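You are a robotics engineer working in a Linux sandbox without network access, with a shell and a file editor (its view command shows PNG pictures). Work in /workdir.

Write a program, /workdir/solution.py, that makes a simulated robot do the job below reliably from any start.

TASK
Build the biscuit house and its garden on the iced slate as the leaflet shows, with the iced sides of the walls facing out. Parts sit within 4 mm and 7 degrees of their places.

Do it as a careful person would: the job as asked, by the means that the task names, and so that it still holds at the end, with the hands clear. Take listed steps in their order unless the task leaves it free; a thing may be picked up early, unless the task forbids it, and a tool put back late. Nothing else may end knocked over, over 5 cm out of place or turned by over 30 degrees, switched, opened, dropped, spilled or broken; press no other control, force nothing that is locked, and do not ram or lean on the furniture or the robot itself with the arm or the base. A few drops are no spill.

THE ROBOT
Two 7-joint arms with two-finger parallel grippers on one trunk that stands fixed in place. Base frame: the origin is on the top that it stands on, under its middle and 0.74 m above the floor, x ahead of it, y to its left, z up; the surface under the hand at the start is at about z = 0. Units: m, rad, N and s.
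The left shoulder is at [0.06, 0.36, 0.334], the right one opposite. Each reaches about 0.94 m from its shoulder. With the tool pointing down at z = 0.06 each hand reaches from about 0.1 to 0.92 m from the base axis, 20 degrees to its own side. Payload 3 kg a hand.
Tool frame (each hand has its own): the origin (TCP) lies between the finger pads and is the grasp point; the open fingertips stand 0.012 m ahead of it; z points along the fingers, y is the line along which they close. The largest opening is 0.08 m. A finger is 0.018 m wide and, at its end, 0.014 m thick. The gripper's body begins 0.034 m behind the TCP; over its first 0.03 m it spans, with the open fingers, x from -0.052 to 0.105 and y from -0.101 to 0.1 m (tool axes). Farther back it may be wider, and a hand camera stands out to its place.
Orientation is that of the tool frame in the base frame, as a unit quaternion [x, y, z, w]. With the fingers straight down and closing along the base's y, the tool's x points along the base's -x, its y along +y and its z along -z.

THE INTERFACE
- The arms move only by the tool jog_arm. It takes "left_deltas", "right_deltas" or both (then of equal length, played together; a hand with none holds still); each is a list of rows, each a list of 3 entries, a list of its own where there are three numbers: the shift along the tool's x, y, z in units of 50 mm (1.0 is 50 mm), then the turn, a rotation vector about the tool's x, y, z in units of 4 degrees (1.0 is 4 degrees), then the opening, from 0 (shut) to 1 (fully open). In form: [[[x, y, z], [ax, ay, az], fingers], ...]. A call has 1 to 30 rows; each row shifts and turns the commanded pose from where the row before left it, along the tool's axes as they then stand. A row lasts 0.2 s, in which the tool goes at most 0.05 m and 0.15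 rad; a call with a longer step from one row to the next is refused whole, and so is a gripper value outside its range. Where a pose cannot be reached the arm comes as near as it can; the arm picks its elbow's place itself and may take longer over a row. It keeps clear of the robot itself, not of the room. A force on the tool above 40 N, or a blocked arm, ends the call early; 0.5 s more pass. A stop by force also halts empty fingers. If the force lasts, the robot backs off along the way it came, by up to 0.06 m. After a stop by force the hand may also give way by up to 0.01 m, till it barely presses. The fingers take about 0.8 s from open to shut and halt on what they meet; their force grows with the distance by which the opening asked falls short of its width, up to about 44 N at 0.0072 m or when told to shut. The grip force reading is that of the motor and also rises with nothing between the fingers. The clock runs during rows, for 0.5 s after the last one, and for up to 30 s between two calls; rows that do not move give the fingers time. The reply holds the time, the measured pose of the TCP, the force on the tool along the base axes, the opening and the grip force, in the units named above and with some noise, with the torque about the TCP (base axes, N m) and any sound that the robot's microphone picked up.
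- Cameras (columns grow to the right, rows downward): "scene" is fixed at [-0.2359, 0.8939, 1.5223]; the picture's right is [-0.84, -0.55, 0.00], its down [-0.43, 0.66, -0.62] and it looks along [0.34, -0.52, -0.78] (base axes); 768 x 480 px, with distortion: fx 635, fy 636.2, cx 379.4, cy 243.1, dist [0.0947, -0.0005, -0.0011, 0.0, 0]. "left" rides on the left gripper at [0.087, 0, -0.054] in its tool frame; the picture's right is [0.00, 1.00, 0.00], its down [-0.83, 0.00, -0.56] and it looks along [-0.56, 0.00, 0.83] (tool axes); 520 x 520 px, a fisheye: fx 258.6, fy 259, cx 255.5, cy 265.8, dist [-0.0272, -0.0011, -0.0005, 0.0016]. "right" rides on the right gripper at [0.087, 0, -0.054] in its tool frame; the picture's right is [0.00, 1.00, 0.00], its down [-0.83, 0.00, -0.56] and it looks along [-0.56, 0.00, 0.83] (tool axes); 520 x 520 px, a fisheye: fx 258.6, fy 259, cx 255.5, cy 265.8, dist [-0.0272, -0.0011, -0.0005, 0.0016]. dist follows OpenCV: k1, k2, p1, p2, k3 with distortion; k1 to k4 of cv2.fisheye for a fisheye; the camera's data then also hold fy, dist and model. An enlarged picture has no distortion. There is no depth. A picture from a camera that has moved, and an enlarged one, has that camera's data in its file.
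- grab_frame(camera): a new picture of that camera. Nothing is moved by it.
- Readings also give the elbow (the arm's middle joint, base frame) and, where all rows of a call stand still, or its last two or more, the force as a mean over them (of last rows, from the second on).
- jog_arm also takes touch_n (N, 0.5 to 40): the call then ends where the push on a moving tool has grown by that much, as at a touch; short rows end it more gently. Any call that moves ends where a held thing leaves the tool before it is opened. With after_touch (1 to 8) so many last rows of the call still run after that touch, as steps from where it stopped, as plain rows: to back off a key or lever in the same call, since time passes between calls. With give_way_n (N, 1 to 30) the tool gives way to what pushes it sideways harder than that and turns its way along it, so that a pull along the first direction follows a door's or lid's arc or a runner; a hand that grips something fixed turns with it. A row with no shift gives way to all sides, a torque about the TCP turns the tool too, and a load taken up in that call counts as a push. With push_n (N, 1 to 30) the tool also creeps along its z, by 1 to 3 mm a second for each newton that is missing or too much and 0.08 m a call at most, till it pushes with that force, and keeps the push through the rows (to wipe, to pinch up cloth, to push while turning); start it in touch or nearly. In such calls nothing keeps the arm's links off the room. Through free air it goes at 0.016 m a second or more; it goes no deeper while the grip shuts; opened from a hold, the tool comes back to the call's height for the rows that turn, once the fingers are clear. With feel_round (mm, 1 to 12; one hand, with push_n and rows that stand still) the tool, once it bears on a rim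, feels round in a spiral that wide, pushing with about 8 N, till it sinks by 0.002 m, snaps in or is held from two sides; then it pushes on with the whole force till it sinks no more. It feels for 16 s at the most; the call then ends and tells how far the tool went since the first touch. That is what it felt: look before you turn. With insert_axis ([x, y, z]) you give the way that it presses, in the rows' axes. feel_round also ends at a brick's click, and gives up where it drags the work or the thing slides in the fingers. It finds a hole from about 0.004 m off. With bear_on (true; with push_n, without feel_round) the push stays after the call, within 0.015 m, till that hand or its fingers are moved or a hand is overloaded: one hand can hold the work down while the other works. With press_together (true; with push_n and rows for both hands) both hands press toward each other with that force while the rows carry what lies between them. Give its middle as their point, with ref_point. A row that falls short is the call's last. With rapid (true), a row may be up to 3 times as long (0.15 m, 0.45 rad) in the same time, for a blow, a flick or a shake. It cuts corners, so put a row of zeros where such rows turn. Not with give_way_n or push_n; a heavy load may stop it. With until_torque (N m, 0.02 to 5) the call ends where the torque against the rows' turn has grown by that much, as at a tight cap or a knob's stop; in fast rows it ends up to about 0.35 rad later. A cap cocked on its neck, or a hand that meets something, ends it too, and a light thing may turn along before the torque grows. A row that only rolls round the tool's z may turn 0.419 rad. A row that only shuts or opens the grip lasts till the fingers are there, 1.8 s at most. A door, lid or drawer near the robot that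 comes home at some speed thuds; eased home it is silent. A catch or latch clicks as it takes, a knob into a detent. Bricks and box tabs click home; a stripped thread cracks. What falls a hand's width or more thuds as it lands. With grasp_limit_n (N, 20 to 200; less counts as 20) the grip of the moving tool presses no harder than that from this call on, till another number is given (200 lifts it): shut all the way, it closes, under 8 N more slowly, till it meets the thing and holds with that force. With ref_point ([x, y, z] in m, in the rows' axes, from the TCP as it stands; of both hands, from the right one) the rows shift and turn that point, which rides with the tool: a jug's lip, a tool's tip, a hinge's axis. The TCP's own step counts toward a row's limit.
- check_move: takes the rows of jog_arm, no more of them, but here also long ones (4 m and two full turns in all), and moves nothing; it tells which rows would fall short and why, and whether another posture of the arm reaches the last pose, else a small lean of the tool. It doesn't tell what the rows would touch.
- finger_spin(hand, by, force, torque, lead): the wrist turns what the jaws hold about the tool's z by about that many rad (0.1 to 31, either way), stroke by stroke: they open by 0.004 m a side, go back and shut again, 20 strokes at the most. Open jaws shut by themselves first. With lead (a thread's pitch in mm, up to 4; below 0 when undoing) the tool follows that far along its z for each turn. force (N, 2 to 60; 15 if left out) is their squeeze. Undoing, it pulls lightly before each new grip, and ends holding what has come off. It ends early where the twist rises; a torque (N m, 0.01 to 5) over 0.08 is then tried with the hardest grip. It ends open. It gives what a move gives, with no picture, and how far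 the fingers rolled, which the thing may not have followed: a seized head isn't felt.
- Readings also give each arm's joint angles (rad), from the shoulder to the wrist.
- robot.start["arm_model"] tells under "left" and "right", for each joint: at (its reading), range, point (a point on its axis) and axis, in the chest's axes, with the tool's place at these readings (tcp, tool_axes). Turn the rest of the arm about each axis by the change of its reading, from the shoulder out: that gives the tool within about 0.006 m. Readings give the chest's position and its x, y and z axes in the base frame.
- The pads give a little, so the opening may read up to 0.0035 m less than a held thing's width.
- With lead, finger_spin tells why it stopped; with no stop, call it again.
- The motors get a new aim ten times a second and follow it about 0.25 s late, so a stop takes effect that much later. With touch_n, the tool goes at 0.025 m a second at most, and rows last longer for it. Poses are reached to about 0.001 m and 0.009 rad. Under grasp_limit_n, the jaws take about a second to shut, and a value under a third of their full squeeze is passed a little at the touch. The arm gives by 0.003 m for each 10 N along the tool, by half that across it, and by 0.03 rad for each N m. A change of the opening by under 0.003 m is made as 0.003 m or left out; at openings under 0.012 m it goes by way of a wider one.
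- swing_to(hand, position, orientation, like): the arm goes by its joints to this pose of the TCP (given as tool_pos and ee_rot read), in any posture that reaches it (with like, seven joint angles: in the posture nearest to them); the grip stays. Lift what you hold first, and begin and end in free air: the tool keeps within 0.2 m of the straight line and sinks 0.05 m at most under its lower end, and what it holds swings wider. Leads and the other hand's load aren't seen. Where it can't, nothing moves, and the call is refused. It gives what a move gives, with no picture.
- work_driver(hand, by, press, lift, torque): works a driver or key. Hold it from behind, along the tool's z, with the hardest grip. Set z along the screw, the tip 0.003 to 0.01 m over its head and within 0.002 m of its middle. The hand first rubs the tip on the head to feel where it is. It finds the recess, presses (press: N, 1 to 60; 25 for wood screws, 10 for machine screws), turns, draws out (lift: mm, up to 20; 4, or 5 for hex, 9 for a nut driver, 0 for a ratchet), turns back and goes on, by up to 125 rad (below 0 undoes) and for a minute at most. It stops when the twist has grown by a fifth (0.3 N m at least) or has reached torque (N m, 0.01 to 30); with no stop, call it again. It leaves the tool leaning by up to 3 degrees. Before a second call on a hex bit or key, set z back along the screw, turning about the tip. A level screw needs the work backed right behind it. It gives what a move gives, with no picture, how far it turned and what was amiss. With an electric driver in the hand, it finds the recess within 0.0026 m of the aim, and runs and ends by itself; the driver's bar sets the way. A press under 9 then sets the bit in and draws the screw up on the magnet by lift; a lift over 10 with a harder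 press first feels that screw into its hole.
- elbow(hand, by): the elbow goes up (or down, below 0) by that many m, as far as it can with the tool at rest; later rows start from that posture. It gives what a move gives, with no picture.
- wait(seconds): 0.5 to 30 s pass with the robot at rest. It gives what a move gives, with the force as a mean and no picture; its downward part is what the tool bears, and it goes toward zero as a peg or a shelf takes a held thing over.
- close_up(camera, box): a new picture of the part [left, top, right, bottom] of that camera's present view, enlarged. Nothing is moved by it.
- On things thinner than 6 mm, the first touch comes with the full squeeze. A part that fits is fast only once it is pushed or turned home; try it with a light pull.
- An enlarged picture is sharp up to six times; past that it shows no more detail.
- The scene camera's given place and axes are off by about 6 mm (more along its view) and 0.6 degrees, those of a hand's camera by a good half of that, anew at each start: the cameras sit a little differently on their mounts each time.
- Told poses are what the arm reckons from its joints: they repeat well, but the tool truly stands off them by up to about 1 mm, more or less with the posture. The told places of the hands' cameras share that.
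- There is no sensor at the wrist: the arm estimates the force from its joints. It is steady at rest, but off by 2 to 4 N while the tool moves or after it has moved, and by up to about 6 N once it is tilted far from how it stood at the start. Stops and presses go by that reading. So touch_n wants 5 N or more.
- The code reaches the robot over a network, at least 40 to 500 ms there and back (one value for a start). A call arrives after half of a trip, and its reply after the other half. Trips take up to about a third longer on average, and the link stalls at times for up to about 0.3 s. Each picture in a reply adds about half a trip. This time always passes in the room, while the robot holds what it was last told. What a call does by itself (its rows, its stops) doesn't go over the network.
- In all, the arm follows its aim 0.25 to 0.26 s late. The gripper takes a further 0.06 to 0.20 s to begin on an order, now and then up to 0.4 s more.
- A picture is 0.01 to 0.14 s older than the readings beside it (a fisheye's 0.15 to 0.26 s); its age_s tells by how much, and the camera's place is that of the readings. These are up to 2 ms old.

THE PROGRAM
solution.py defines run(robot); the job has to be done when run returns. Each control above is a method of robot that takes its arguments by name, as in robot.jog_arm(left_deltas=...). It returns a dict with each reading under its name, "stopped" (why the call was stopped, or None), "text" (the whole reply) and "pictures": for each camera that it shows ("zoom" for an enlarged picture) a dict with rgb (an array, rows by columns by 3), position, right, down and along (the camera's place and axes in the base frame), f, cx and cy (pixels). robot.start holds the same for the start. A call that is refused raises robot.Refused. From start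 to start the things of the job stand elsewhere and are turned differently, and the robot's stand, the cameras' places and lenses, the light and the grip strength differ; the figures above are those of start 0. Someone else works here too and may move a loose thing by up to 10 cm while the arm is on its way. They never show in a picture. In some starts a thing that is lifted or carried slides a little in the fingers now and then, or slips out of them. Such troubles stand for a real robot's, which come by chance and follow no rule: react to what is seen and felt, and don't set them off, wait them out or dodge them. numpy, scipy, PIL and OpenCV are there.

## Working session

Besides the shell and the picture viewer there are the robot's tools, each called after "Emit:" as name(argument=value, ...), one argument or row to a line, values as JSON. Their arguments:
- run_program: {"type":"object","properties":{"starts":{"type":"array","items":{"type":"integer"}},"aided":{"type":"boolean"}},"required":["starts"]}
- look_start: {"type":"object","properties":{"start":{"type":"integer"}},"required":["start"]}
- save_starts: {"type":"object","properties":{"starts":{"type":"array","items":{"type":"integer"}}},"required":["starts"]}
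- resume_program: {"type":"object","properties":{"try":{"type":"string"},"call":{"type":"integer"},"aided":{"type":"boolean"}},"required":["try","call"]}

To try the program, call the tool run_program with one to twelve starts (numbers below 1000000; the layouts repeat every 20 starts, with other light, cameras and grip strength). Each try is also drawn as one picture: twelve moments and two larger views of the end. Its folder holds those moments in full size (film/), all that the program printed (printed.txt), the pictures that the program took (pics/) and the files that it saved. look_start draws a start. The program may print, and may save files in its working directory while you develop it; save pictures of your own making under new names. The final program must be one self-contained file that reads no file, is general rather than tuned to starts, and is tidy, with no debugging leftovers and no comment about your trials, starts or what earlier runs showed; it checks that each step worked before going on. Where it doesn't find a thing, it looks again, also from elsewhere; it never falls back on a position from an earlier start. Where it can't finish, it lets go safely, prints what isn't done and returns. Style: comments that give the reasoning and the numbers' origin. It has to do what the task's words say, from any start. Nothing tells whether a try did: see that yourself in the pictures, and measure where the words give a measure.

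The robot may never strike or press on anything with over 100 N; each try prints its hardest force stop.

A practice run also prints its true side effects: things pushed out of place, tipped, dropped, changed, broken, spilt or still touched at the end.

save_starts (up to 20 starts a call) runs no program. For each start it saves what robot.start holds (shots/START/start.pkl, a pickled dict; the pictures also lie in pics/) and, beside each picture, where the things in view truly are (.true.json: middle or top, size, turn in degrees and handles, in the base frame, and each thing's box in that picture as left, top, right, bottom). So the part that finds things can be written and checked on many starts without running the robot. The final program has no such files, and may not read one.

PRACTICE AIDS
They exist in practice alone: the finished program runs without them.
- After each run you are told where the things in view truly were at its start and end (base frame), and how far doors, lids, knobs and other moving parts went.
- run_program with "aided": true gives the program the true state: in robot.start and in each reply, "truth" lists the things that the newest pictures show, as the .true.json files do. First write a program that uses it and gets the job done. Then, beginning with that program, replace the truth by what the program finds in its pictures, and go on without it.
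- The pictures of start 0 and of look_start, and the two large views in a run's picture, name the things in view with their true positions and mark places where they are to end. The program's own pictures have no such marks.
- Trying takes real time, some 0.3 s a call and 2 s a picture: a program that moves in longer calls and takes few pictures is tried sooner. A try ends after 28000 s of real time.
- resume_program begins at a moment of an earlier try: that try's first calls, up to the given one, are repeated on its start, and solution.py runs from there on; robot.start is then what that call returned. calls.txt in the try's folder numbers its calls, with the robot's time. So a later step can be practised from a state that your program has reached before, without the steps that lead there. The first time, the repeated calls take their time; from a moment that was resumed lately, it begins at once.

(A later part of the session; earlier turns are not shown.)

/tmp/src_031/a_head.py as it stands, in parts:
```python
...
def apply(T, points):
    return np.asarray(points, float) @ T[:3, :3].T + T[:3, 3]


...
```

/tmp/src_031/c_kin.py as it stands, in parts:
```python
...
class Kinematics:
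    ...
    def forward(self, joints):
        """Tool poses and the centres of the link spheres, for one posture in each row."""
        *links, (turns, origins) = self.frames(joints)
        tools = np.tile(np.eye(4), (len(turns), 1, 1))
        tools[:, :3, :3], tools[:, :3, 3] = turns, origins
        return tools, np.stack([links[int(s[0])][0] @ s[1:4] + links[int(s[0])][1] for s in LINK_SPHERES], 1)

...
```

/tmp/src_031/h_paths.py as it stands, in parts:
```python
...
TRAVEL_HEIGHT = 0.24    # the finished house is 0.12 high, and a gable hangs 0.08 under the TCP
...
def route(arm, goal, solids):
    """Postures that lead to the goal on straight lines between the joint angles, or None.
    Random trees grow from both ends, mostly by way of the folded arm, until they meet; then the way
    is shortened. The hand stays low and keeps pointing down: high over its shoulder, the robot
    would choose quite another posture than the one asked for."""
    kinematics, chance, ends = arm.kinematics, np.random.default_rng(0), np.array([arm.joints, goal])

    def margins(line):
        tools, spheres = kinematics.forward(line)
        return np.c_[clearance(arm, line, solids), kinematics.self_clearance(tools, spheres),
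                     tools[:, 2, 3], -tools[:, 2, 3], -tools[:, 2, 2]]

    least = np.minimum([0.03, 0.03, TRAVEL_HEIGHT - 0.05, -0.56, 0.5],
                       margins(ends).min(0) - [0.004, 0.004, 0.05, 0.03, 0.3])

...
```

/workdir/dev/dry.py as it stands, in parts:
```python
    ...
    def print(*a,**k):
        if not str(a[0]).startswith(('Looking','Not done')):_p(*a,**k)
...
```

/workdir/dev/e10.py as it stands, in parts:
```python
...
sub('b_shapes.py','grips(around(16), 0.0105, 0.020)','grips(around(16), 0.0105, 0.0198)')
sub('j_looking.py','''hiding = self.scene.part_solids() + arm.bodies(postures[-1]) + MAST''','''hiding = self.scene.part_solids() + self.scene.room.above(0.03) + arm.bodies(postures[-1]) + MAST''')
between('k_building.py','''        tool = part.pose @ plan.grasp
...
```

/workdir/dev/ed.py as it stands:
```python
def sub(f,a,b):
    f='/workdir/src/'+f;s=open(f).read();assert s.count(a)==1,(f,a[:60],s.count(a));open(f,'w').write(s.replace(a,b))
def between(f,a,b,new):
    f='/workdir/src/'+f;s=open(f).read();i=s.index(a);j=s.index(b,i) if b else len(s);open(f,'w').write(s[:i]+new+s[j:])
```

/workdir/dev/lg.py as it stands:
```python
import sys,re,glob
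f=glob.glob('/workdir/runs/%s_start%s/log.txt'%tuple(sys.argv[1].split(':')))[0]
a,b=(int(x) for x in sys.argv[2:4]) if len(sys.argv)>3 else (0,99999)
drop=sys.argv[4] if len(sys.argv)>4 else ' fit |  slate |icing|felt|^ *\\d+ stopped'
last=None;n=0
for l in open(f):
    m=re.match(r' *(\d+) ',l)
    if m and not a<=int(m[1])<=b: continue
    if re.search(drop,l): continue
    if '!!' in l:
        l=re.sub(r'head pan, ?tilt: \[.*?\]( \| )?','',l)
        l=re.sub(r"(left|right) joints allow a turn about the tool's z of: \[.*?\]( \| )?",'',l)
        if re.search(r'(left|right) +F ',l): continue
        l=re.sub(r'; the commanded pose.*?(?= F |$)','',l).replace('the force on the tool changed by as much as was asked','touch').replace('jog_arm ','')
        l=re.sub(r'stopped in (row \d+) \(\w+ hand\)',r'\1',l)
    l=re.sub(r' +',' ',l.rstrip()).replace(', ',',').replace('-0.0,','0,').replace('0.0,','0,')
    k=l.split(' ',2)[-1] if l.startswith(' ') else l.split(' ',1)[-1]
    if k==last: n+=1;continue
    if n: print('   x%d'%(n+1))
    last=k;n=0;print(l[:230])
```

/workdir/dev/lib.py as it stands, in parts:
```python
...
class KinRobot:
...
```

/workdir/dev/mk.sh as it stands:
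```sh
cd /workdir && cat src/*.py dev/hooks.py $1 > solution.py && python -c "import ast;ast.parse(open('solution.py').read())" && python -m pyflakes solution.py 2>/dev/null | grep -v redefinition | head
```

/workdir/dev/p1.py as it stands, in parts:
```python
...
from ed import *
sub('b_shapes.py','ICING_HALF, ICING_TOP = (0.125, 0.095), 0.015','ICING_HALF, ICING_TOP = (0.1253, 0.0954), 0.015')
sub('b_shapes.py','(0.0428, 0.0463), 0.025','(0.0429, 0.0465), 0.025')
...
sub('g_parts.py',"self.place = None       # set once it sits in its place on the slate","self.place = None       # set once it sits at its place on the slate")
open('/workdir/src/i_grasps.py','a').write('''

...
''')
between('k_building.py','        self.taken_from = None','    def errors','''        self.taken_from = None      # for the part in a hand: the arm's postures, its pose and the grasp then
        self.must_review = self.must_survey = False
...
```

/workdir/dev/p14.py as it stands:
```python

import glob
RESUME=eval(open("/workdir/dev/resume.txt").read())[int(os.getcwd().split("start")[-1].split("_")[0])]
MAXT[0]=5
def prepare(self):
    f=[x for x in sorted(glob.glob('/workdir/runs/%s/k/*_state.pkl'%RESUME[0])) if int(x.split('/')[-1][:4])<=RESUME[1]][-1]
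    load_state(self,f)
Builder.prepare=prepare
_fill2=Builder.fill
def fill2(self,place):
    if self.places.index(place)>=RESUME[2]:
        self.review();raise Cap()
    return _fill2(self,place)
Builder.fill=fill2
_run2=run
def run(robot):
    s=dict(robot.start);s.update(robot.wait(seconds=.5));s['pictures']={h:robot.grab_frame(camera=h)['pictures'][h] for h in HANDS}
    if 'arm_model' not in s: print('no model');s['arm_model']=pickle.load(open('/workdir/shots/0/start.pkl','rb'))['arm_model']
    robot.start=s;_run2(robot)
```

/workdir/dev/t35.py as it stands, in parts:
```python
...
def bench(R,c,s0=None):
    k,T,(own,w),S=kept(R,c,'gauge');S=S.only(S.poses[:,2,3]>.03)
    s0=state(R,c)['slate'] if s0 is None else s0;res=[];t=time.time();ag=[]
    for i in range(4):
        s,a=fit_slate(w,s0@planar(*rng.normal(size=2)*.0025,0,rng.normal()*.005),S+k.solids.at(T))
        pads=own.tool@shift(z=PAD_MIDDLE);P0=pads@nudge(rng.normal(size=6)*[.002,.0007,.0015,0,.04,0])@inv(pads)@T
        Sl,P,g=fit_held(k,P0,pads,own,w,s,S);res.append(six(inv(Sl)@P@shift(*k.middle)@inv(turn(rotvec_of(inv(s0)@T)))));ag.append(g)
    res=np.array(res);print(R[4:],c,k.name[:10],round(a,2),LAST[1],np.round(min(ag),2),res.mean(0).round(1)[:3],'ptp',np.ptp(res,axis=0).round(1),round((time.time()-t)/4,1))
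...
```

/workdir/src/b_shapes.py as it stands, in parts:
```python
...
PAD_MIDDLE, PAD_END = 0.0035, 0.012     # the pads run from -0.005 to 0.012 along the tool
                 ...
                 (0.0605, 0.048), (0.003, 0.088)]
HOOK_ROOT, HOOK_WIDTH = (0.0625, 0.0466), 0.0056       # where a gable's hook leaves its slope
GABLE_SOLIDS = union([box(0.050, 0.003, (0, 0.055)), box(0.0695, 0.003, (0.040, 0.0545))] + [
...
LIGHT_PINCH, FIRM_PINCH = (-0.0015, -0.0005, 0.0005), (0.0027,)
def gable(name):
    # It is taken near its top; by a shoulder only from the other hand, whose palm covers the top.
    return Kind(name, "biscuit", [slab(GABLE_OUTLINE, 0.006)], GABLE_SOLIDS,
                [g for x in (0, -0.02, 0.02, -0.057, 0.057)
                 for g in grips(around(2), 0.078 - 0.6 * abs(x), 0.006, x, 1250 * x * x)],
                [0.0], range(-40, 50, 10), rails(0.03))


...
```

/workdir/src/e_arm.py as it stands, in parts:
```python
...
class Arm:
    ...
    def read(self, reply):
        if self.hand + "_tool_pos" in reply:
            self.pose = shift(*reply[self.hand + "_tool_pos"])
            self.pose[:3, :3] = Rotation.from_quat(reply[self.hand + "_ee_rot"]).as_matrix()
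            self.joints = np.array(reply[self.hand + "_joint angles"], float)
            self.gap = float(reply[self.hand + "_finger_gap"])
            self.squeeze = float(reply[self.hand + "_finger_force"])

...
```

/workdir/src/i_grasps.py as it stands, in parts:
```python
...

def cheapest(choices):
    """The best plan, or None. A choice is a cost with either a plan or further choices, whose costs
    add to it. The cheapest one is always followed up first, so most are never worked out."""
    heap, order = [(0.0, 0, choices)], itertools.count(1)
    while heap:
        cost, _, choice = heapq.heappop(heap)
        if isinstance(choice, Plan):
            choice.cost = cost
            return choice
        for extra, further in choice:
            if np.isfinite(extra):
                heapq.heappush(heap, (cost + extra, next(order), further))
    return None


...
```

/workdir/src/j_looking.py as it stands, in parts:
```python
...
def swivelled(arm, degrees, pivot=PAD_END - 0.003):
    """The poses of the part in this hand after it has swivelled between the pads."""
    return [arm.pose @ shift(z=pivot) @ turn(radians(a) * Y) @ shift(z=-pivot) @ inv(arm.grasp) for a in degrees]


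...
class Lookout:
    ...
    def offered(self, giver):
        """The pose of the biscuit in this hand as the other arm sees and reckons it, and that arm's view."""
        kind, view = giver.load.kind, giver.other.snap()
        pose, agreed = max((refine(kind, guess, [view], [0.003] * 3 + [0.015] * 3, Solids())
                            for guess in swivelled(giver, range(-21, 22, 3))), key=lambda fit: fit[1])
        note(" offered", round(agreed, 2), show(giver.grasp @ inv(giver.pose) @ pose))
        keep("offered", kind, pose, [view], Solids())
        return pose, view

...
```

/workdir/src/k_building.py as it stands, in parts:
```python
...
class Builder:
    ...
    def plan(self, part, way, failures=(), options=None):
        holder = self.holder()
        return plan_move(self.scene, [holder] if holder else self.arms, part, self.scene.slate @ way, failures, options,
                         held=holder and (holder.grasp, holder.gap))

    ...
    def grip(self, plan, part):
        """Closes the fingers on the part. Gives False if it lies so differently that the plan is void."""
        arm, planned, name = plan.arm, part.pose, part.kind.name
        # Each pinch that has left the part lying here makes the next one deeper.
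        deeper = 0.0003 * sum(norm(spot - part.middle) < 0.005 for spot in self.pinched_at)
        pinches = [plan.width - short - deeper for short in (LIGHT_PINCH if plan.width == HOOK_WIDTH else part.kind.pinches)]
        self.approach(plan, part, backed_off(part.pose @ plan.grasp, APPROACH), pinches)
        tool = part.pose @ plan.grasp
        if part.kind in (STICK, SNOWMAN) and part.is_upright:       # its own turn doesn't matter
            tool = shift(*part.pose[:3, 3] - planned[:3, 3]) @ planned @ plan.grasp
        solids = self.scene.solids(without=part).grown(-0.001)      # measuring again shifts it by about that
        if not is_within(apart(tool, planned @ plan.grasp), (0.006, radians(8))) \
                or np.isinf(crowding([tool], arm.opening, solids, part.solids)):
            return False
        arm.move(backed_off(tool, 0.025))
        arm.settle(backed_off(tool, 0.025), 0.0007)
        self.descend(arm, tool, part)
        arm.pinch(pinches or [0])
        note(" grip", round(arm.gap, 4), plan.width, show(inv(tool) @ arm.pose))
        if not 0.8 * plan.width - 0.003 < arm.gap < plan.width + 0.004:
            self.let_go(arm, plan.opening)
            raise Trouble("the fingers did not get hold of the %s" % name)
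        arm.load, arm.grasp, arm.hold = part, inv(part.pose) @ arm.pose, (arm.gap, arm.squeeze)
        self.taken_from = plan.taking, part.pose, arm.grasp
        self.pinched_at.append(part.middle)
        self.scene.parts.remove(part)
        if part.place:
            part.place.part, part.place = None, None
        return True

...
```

View /workdir/pics/m.png

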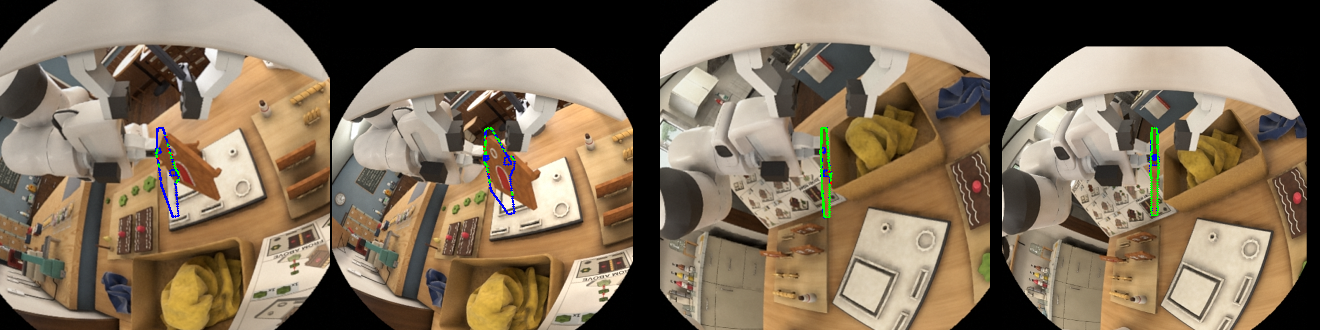

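```bash
cd /workdir && export OMP_NUM_THREADS=1; grep "fit door gable" runs/034_start67/log.txt | grep True | head -3; python dev/lg.py 037:67 59 232 'slate|watcher|remeasure|cwd| fit|JUDGE|icing|exact|fallen|felt|stopped' | cut -c1-150 | head -24;  cat > /tmp/ed5.py <<'EOF'
import sys;sys.path.insert(0,'/workdir/dev')
from ed import *
sub('k_building.py','(LIGHT_PINCH if plan.width == HOOK_WIDTH else part.kind.pinches)','pinches_for(part.kind, plan)')
sub('b_shapes.py','(0.0625, 0.0466), 0.0056','(0.0625, 0.0466), 0.0055')
sub('i_grasps.py','''def cheapest(choices):''','''def pinches_for(kind, plan):
    """A firm pinch on a hook may warp the gable. A light one holds only if the pads cover the whole hook."""
    if plan.width != HOOK_WIDTH:
        return kind.pinches
    return LIGHT_PINCH if abs(apply(plan.grasp, PAD_END * Z)[1]) > 0.003 else FIRM_PINCH


def cheapest(choices):''')
EOF
python /tmp/ed5.py; sed -i 's/^MAXT\[0\]=5/MAXT[0]=0/' dev/p14.py; sh dev/mk.sh dev/p14.py
```

```text
  56 fit door gable 0.64 [0.3949 0.4021 0.0087] True
  56 fit door gable 0.64 [0.4599 0.4017 0.0088] True
 115 fit door gable 0.64 [0.3956 0.4358 0.0084] True
 59 loose 0.69 0.79 [3.9 -0.8 -2.7 -0.7 0.4 -0.5]
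 59 == FILL door gable clock 320.2 real 311
 59 PLAN door gable left 0.58 [0.6 0.0 82.9 -0.0 -170.0 0.0]
 63 confirm door gable 0.58 0.73 [0.3 0.2 0.4 0.1 -0.2 0.1]
 68 pinch 0 0.0046 18.9
 68 grip 0.0046 0.006 [0.2 -0.7 0.3 0.3 0.1 -0.0]
 79 held [(399,0.95),(110,0.37),(169,0.94)] [-0.3,0.1,-0.1,0.2,-0.1,0.2,4.0,0.1,1.9,0,0,0.2,0,-0.0]
 83 held [(359,0.94),(107,0.37),(163,0.83)] [0.6,-0.1,0.1,0.1,-0.2,0.1,-1.2,0,0,0,-0.3,0,0,-0.0]
 83 held [(358,0.94),(93,0.43),(163,0.9)] [0.6,-0.1,0.1,0,-0.1,0.1,-2.2,-0.1,0,-0.2,0.2,0,0,-0.0]
   x2
 89 !! left the left tool went since the first touch: [0.0006,-0.0012,-0.007] F [1.9,-0.1,3.7] gap 0.0049
 91 held [(370,0.9),(132,0.63),(108,0.81)] [0.4,-0.6,0.1,0.2,-0.1,0.1,-0.7,0.4,-0.9,0,-5.8,0,0,-0.0]
 91 held [(370,0.92),(152,0.55),(115,0.87)] [0.4,-0.3,0.4,0,-0.1,0.2,-1.6,-0.3,-2.9,-0.2,-6.7,0.4,0,-0.0]
 91 seated door gable [10.1 0.2 2.9 0.3 -5.9 0.3]
 95 held [(360,0.93),(152,0.41),(161,0.83)] [1.1,-0.8,0.8,0.1,-0.1,0.2,0.8,-0.3,-1.1,0,-0.4,-0.1,0,0.0]
 95 held [(361,0.94),(146,0.45),(161,0.9)] [1.1,-0.7,1.0,0,-0.1,0.2,1.0,-0.4,-1.7,-0.2,-0.4,-0.3,0,-0.0]
 95 held [(361,0.94),(150,0.44),(161,0.9)] [1.1,-0.7,1.0,0,-0.1,0.3,0.9,-0.4,1.2,-0.2,-0.3,-0.3,0,-0.0]
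 103 held [(362,0.91),(146,0.4),(95,0.94)] [0.8,-0.5,0.8,0,-0.2,0.2,-0.3,-0.1,0.3,0,0.2,0,0,-0.0]
 103 held [(362,0.91),(152,0.55),(98,0.95)] [0.8,-0.4,0.8,0,-0.2,0.1,-1.4,-1.0,-0.8,-0.1,-0.1,0.3,0,-0.0]
 103 seated door gable [-0.8 -0.8 -1.0 0.2 -0.1 -0.3]
 108 loose 0.74 0.75 [-0.3 -1.1 -1.0 -0.3 -0.2 -0.3]
 123 loose 0.73 0.76 [3.7 -0.7 -3.1 -0.3 1.1 -0.2]
 123 == FILL round window gable clock 424.0 real 437
 123 MEND round window gable [0.0054 0.022 ] ('right',np.float64(0.25),'[0.0 -0.0 81.5 -180.0 0.0 0.0]')
```

Emit:
resume_program(
  try="034_start63",
  call=180,
)

```text
start 63: the program ran to its end; ended at 354 s after 35 calls; force stops 0; side effects: house front is still touched; picture: runs/041_start63/film.png
truly, at the start (base frame, m): iced slate middle [0.344, 0.045, 0.014], turned -92.0 degrees; door gable middle [0.393, 0.395, 0.054], turned -92.0 degrees; biscuit wall middle [0.388, 0.266, 0.036], turned -92.0 degrees; biscuit roof middle [0.42, -0.165, 0.031], turned -90.0 degrees; biscuit fence middle [0.324, 0.434, 0.026], turned -92.0 degrees; round window gable middle [0.458, 0.393, 0.054], turned -92.0 degrees; biscuit wall middle [0.453, 0.264, 0.036], turned -92.0 degrees; biscuit roof middle [0.42, -0.26, 0.031], turned -90.0 degrees; biscuit fence middle [0.321, 0.354, 0.026], turned -92.0 degrees; wafer roll middle [0.256, 0.393, 0.024], turned -2.0 degrees; sugar snowman middle [0.351, 0.31, 0.034], turned -4.0 degrees; chocolate stick middle [0.46, -0.345, 0.046], turned -90.0 degrees; large star biscuit middle [0.281, -0.138, 0.016], turned -73.0 degrees; medium star biscuit middle [0.28, -0.293, 0.016], turned -90.0 degrees; small star biscuit middle [0.28, -0.232, 0.016], turned -90.0 degrees; tiny star biscuit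 middle [0.26, -0.351, 0.016], turned -147.0 degrees
truly, at the end (base frame, m): iced slate middle [0.344, 0.045, 0.014], turned -92.0 degrees; door gable middle [0.438, -0.013, 0.207], turned 138.0 degrees; biscuit wall middle [0.391, 0.267, 0.036], turned -92.0 degrees; biscuit roof middle [0.42, -0.165, 0.031], turned -90.0 degrees; biscuit fence middle [0.324, 0.434, 0.026], turned -92.0 degrees; round window gable middle [0.422, 0.083, 0.06], turned 87.0 degrees; biscuit wall middle [0.453, 0.264, 0.036], turned -92.0 degrees; biscuit roof middle [0.42, -0.26, 0.031], turned -90.0 degrees; biscuit fence middle [0.321, 0.354, 0.026], turned -92.0 degrees; wafer roll middle [0.256, 0.393, 0.024], turned -2.0 degrees; sugar snowman middle [0.351, 0.31, 0.034], turned -4.0 degrees; chocolate stick middle [0.46, -0.345, 0.046], turned -90.0 degrees; large star biscuit middle [0.281, -0.138, 0.016], turned -73.0 degrees; medium star biscuit middle [0.28, -0.293, 0.016], turned -90.0 degrees; small star biscuit middle [0.28, -0.232, 0.016], turned -90.0 degrees; tiny star biscuit middle [0.26, -0.351, 0.016], turned -147.0 degrees
Looking again: the other hand did not get hold of the door gable.
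dev cap
```

Emit:
resume_program(
  try="034_start68",
  call=246,
)

```text
start 68: the program ran to its end; ended at 613 s after 51 calls; force stops 0; side effects: house front on the floor; picture: runs/042_start68/film.png
truly, at the start (base frame, m): iced slate middle [0.359, 0.054, 0.014], turned -100.0 degrees; door gable middle [0.395, 0.402, 0.054], turned -90.0 degrees; biscuit wall middle [0.395, 0.273, 0.036], turned -90.0 degrees; biscuit roof middle [0.42, -0.165, 0.031], turned -90.0 degrees; biscuit fence middle [0.325, 0.438, 0.026], turned -90.0 degrees; round window gable middle [0.46, 0.402, 0.054], turned -90.0 degrees; biscuit wall middle [0.46, 0.273, 0.036], turned -90.0 degrees; biscuit roof middle [0.42, -0.26, 0.031], turned -90.0 degrees; biscuit fence middle [0.325, 0.358, 0.026], turned -90.0 degrees; wafer roll middle [0.259, 0.395, 0.024], turned 0.0 degrees; sugar snowman middle [0.319, 0.26, 0.034], turned -177.0 degrees; chocolate stick middle [0.46, -0.345, 0.046], turned -90.0 degrees; large star biscuit middle [0.304, -0.154, 0.016], turned 167.0 degrees; medium star biscuit middle [0.212, -0.448, 0.006], turned -43.0 degrees; small star biscuit middle [0.28, -0.232, 0.016], turned -90.0 degrees; tiny star biscuit middle [0.269, -0.347, 0.016], turned -123.0 degrees
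truly, at the end (base frame, m): iced slate middle [0.359, 0.054, 0.014], turned -100.0 degrees; door gable middle [0.252, 0.76, -0.058], turned 125.0 degrees; biscuit wall middle [0.392, 0.272, 0.036], turned -90.0 degrees; biscuit roof middle [0.42, -0.165, 0.031], turned -90.0 degrees; biscuit fence middle [0.325, 0.438, 0.026], turned -90.0 degrees; round window gable middle [0.44, 0.083, 0.06], turned 80.0 degrees; biscuit wall middle [0.46, 0.273, 0.036], turned -90.0 degrees; biscuit roof middle [0.42, -0.26, 0.031], turned -90.0 degrees; biscuit fence middle [0.325, 0.358, 0.026], turned -90.0 degrees; wafer roll middle [0.259, 0.395, 0.024], turned 0.0 degrees; sugar snowman middle [0.319, 0.26, 0.034], turned -177.0 degrees; chocolate stick middle [0.46, -0.345, 0.046], turned -90.0 degrees; large star biscuit middle [0.304, -0.154, 0.016], turned 167.0 degrees; medium star biscuit middle [0.212, -0.448, 0.006], turned -43.0 degrees; small star biscuit middle [0.28, -0.232, 0.016], turned -90.0 degrees; tiny star biscuit middle [0.269, -0.347, 0.016], turned -123.0 degrees
Looking again: the door gable slipped out of the fingers.
dev cap
```

```bash
cd /workdir && export OMP_NUM_THREADS=1; for r in 041:63 042:68; do python dev/lg.py $r 0 300 'slate|watcher|remeasure|held|confirm|cwd|PLAN|pinch 0.00[67]|exact|round' | cut -c1-120 | head -16; done; python dev/t90.py 041_start63 042_start68
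```

```text
 0 == FILL door gable clock 0 real 2
 17 pinch 0.004999999999999999 0.0055 3.3
 17 grip 0.0055 0.0055 [-0.3 0.2 0.3 -0.1 -0.3 -0.0]
 17 OFFER door gable left 1.58 [68.8 -8.0 55.6 -82.4 -42.9 -42.9] [-59.2 0.0 50.3 169.1 -0.0 61.6]
 23 TAKE 0.83 [68.7 -7.7 55.2 -82.6 -43.1 -42.8] [-59.2 0.0 50.3 169.1 -0.0 61.6]
 25 offered 0.26 [1.3 27.8 1.7 13.9 0.1 -11.5]
 28 offered 0.28 [0.2 18.4 2.5 9.3 0.1 -7.9]
 30 pinch 0 0.0 17.6
 30 took 0.0 [-0.4 0.2 -0.7 -0.2 -0.4 0.2]
 32 TROUBLE the other hand did not get hold of the door gable
 33 CAP
 33 END real 77 cpu 11 MB 244
 0 == FILL door gable clock 0 real 369
 44 pinch 0.004999999999999999 0.0054 4.6
 44 grip 0.0054 0.0055 [-0.1 0.4 -0.5 0.2 -0.3 0.1]
 44 OFFER door gable left 2.48 [-68.8 8.0 55.6 82.4 42.9 -42.9] [59.2 -0.0 50.3 -169.1 0.0 61.6]
 48 SLIP at swing_to left [328.1 597.2 361.9 171.9 48.5 -19.6] other [358.9 -393.0 288.9 54.2 -171.6 -0.0] clock 610.5
 48 TROUBLE the door gable slipped out of the fingers
 49 CAP
 49 END real 440 cpu 8 MB 239
name 'best' is not defined
name 'best' is not defined
name 'best' is not defined
name 'best' is not defined
Traceback (most recent call last):
  File "/workdir/dev/t90.py", line 26, in <module>
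    save(ims[:12],4)
    ~~~~^^^^^^^^^^^^
  File "<string>", line 25, in save
ValueError: max() iterable argument is empty
```

```bash
cd /workdir && export OMP_NUM_THREADS=1; cat > /tmp/ed6.py <<'EOF'
import sys;sys.path.insert(0,'/workdir/dev')
from ed import *
sub('k_building.py','''        pinches = [plan.width - short - deeper for short in pinches_for(part.kind, plan)]''','''        shorts = FIRM_PINCH if plan.width == HOOK_WIDTH else part.kind.pinches      # a hook would snap
        pinches = [plan.width - short - deeper for short in shorts]''')
sub('b_shapes.py','(0.0625, 0.0466), 0.0055','(0.0625, 0.0466), 0.0053')
between('i_grasps.py','def pinches_for','def cheapest(','')
sub('j_looking.py','swivelled(giver, range(-21, 22, 3))','swivelled(giver, range(-9, 10, 3))')
EOF
python /tmp/ed6.py; sh dev/mk.sh; sed -n 110,190p src/h_paths.py; cat > dev/t93.py <<'EOF'
import sys;sys.path.insert(0,'/workdir/dev')
from lib import *
b=Builder(KinRobot(0));A={a.hand:a for a in b.arms}
tot=[];
for d in sorted(glob.glob('/workdir/runs/%s_start*'%sys.argv[1])):
    L=open(d+'/log.txt').read().splitlines();spans=[];g=None
    for l in L:
        w=l.split()
        if len(w)>2 and w[1] in('PLAN','STAGE'):nm=' '.join(w[2:4]);hand='left' if ' left ' in l else 'right'
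        if len(w)>1 and w[1]=='grip':g=int(w[0])
        if g and len(w)>1 and w[1] in('watcher','SET','TROUBLE'):spans.append((g,int(w[0]),hand,nm));g=None
    q={};o=[]
    for l in open(d+'/trace.txt'):
        w=l.split();c=int(w[0]);j=np.array(re.findall(r'\[([^\]]*)\]',l)[1].split(),float)
        for g,e,h,nm in spans:
            if g<c<=e and w[4]==h and w[3]=='swing_to':
                P=A[h].kinematics.forward(np.linspace(q[h],j,20))[0][:,:3,3]
                bad=(P[:,0]<.17)|(P[:,0]>.51)|(abs(P[:,1])>.52);tot.append((bad.mean(),float(w[1])-t,P[:,2].max()))
                if bad.mean()>.3 or P[:,2].max()>.33:o.append('%s %s x%.2f-%.2f y%.2f/%.2f z%.2f'%(nm[:7],h[0],P[:,0].min(),P[:,0].max(),P[:,1].min(),P[:,1].max(),P[:,2].max()))
        q[w[4]]=j;t=float(w[1])
    print(d[-3:],'; '.join(o))
T=np.array(tot);print(len(T),(T[:,0]*T[:,1]).sum()/T[:,1].sum(),T[:,1].mean(),(T[:,2]>.33).mean())
EOF
python dev/t93.py 031; grep -h "SLIP" runs/0[23][0-9]_*/log.txt | awk '{print $4,$5,$6,$7,$8}' | tr -d '[' | tr '\n' ';'
```

```text
    bow = norm(path - np.linspace(path[0], path[-1], 11), axis=1).max()
    return bow < 0.12 and path[:, 2].min() > min(path[0, 2], path[-1, 2]) - 0.03


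def swing_along(arm, end, retries=2):
    """Follows a line in joint space, in halves where it is not direct or the robot refuses it.
    Gives up where the arm lands in another posture, from which the line may not be free."""
    start = arm.joints
    if is_direct(arm, start, end):
        if arm.swing(end):
            return np.abs(arm.joints - end).max() < 0.25
        retries -= 1
    return retries >= 0 and swing_along(arm, (start + end) / 2, retries) and swing_along(arm, end, retries)


class Pilot:
    """Brings the arms from one place to another, clear of the scene and of each other."""

    def __init__(self, scene):
        self.scene = scene

    def go(self, arm, goal):
        self.rise(arm)
        other = arm.other.bodies()
        for _ in range(3 if clearance(arm, goal, other)[0] > 0.7 * ARM_ROOM else 0):
            # The shoulder's housing may have to turn close by the other hand.
            before, fixed = arm.joints, self.scene.solids() + MAST
            postures = route(arm, goal, fixed + other) or route(arm, goal, fixed + other.grown(-0.012))
            if postures and all(swing_along(arm, end) for end in postures):
                return True
            if np.allclose(arm.joints, before, atol=0.02):
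                break
        note("no route", arm.hand)
        return False

    def rise(self, arm):
        """Takes a low hand straight up; to the full height only if its posture allows that."""
        top, height = at_travel_height(arm.pose), arm.pose[2, 3]
        if height < TRAVEL_HEIGHT - 0.04 and len(arm.kinematics.follow(arm.joints[None], [arm.pose, top])):
            arm.move(top)
        elif height < LOW_TRAVEL_HEIGHT - 0.01:
            arm.move(raised(arm.pose, LOW_TRAVEL_HEIGHT - height))

    def make_room(self, arm, postures, wanted):
        """Parks the other arm as far out as it takes to leave this much room round these postures."""
        other = arm.other
        rooms = [clearance(arm, postures, other.bodies(q)).min(initial=wanted) for q in [other.joints, *PARKING]]
        for room, parking in sorted(zip(rooms[1:], PARKING), key=lambda option: -option[0]):
            if room < rooms[0] + 0.005 or self.go(other, parking):
                return

    def visit(self, arm, postures):
        """Goes to the first posture, with room made for all of them. Where the way there is blocked,
        more room is made, and at last the arm starts anew from its own side."""
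        self.rise(arm)
        self.make_room(arm, np.r_[postures, np.linspace(arm.joints, postures[0], 8)[2:]], 0.07)
        if self.go(arm, postures[0]):
            return True
        self.go(arm, PARKING[0])
        self.make_room(arm, np.r_[postures, np.linspace(arm.joints, postures[0], 8)[2:]], 0.15)
        return self.go(arm, postures[0])

    def go_to_one_of(self, arm, choices, keep_clear=None):
        """Goes to the best of these (cost, pose) pairs. The other arm makes room, unless the
        room that it needs is given."""
        solids, options = self.scene.solids() + MAST, []
        for cost, pose in sorted(choices, key=lambda choice: choice[0]):
            if len(options) > 1 and options[0][0] < cost + 0.1:
                break
            other = keep_clear or arm.other.bodies(PARKING[-1])
            chain = posture_chain(arm, [pose], solids, other)
            if chain and clearance(arm, chain[1], solids + other)[0] > 0.04:
                options = sorted(options + [(cost + chain[0], chain[1])], key=lambda option: option[0])
        return any(self.go(arm, postures[0]) if keep_clear else self.visit(arm, postures)
                   for _, postures in options[:4])
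101 small s l x0.26-0.43 y-0.34/0.25 z0.41; small s l x0.35-0.43 y-0.14/0.25 z0.41
105 
107 
108 fence r r x0.27-0.33 y0.07/0.36 z0.46; fence r r x0.27-0.30 y0.07/0.16 z0.45
109 snowman r x0.24-0.27 y0.05/0.27 z0.41; snowman r x0.23-0.27 y0.05/0.13 z0.41
111 small s r x0.28-0.33 y-0.33/-0.29 z0.41; small s r x0.32-0.35 y-0.29/-0.17 z0.41
112 medium  r x0.32-0.48 y-0.20/0.15 z0.35; medium  r x0.23-0.32 y0.06/0.15 z0.35; small s l x0.28-0.37 y-0.33/0.04 z0.48; small s l x0.17-0.37 y-0.07/0.04 z0.48
114 roof ri r x0.30-0.42 y-0.16/0.02 z0.41; roof ri r x0.30-0.32 y0.02/0.06 z0.41
115 
117 
118 
119 meringu l x0.42-0.52 y-0.26/0.10 z0.24
218 0.008371953954253246 3.0683486238532125 0.06422018348623854
jog_arm right 395.2 341.0 199.1;jog_arm left 258.2 280.6 55.6;jog_arm left 256.9 280.8 240.0;jog_arm right 420.0 -262.4 206.8;jog_arm right 421.3 -465.6 45.5;jog_arm left 457.9 392.9 211.5;swing_to right 441.2 -158.4 241.8;jog_arm right 421.6 -164.9 225.2;swing_to left 393.5 -12.9 245.2;jog_arm left 459.6 300.6 114.4;jog_arm left 394.8 402.0 186.6;jog_arm left 445.5 30.9 268.4;swing_to right 426.1 -241.2 241.8;jog_arm left 279.9 -160.2 110.8;jog_arm right 421.3 -359.0 133.1;jog_arm right 424.1 -359.2 59.0;swing_to left 340.9 -106.0 240.1;jog_arm right 346.3 301.4 239.3;jog_arm left 460.4 400.7 112.2;
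```

```bash
cd /workdir && export OMP_NUM_THREADS=1; cat > /tmp/ed7.py <<'EOF'
import sys;sys.path.insert(0,'/workdir/dev')
from ed import *
sub('h_paths.py','''                     tools[:, 2, 3], -tools[:, 2, 3], -tools[:, 2, 2]]

    least = np.minimum([0.03, 0.03, TRAVEL_HEIGHT - 0.05, -0.56, 0.5],
                       margins(ends).min(0) - [0.004, 0.004, 0.05, 0.03, 0.3])''','''                     tools[:, 2, 3], -tools[:, 2, 3], -tools[:, 2, 2], -np.abs(tools[:, 1, 3])]

    least = np.minimum([0.03, 0.03, TRAVEL_HEIGHT - 0.05, -0.56, 0.5, -0.5 if arm.load else -np.inf],
                       margins(ends).min(0) - [0.004, 0.004, 0.05, 0.03, 0.3, 0.03])''')
sub('h_paths.py','''    would choose quite another posture than the one asked for."""''','''    would choose quite another posture than the one asked for. A load stays over the bench."""''')
EOF
python /tmp/ed7.py; sh dev/mk.sh; (python dev/t80.py 0 2 3 4 5 > /tmp/o1 &) ; python dev/t80.py 6 10 13 16 17; cat /tmp/o1; rm -rf /tmp/src_043; cp -r src /tmp/src_043; df -h /workdir | tail -1
```

```text
6 63 STAGE snowman left 1.59 [ 0.45 -0.42  0.  ]; DRAW left 1.98 0.055 
10 83 DRAW left 1.97 0.055 ; SHOVE tiny star [0.06 0.  ] ((2.2), 0); STAGE meringue tip left 1.29 [ 0.25 -0.22  0.01]; PLAN fence right 4.95 
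13 78 STAGE snowman left 0.8 [ 0.39 -0.34  0.01]; DRAW left 1.96 0.055 ; STAGE meringue tip left 2.96 [ 0.25 -0.22  0.01]
16 41 DRAW left 1.97 0.055 
17 124 DRAW left 2.29 -0.055 ; SHOVE medium star [ 0.03 -0.01] ((1.4), 0); STAGE meringue tip left 3.53 [0.37 0.5  0.  ]; PLAN medium star right 4.08 ; SHOVE small star [ 0.08 -0.13] ((1.5), 0); SHOVE tiny star [0.1 0. ] ((1.2), 0)
0 98 STAGE snowman left 0.57 [0.41 0.5  0.  ]; DRAW left 1.81 -0.055 ; SHOVE tiny star [0.1  0.03] ((3.9), 0); STAGE meringue tip left 2.22 [0.27 0.5  0.  ]; SHOVE tiny star [ 0.03 -0.01] ((1.1), 0)
2 39 DRAW right 5.97 -0.032 ; PLAN wafer roll right 4.34 
3 52 DRAW left 1.93 0.055 
4 40 DRAW left 1.91 0.055 
5 43 PLAN wafer roll left 4.02 ; SHOVE tiny star [0.1  0.03] ((2.7), 0)
/dev/vda        252G   16G   66G  20% /
```

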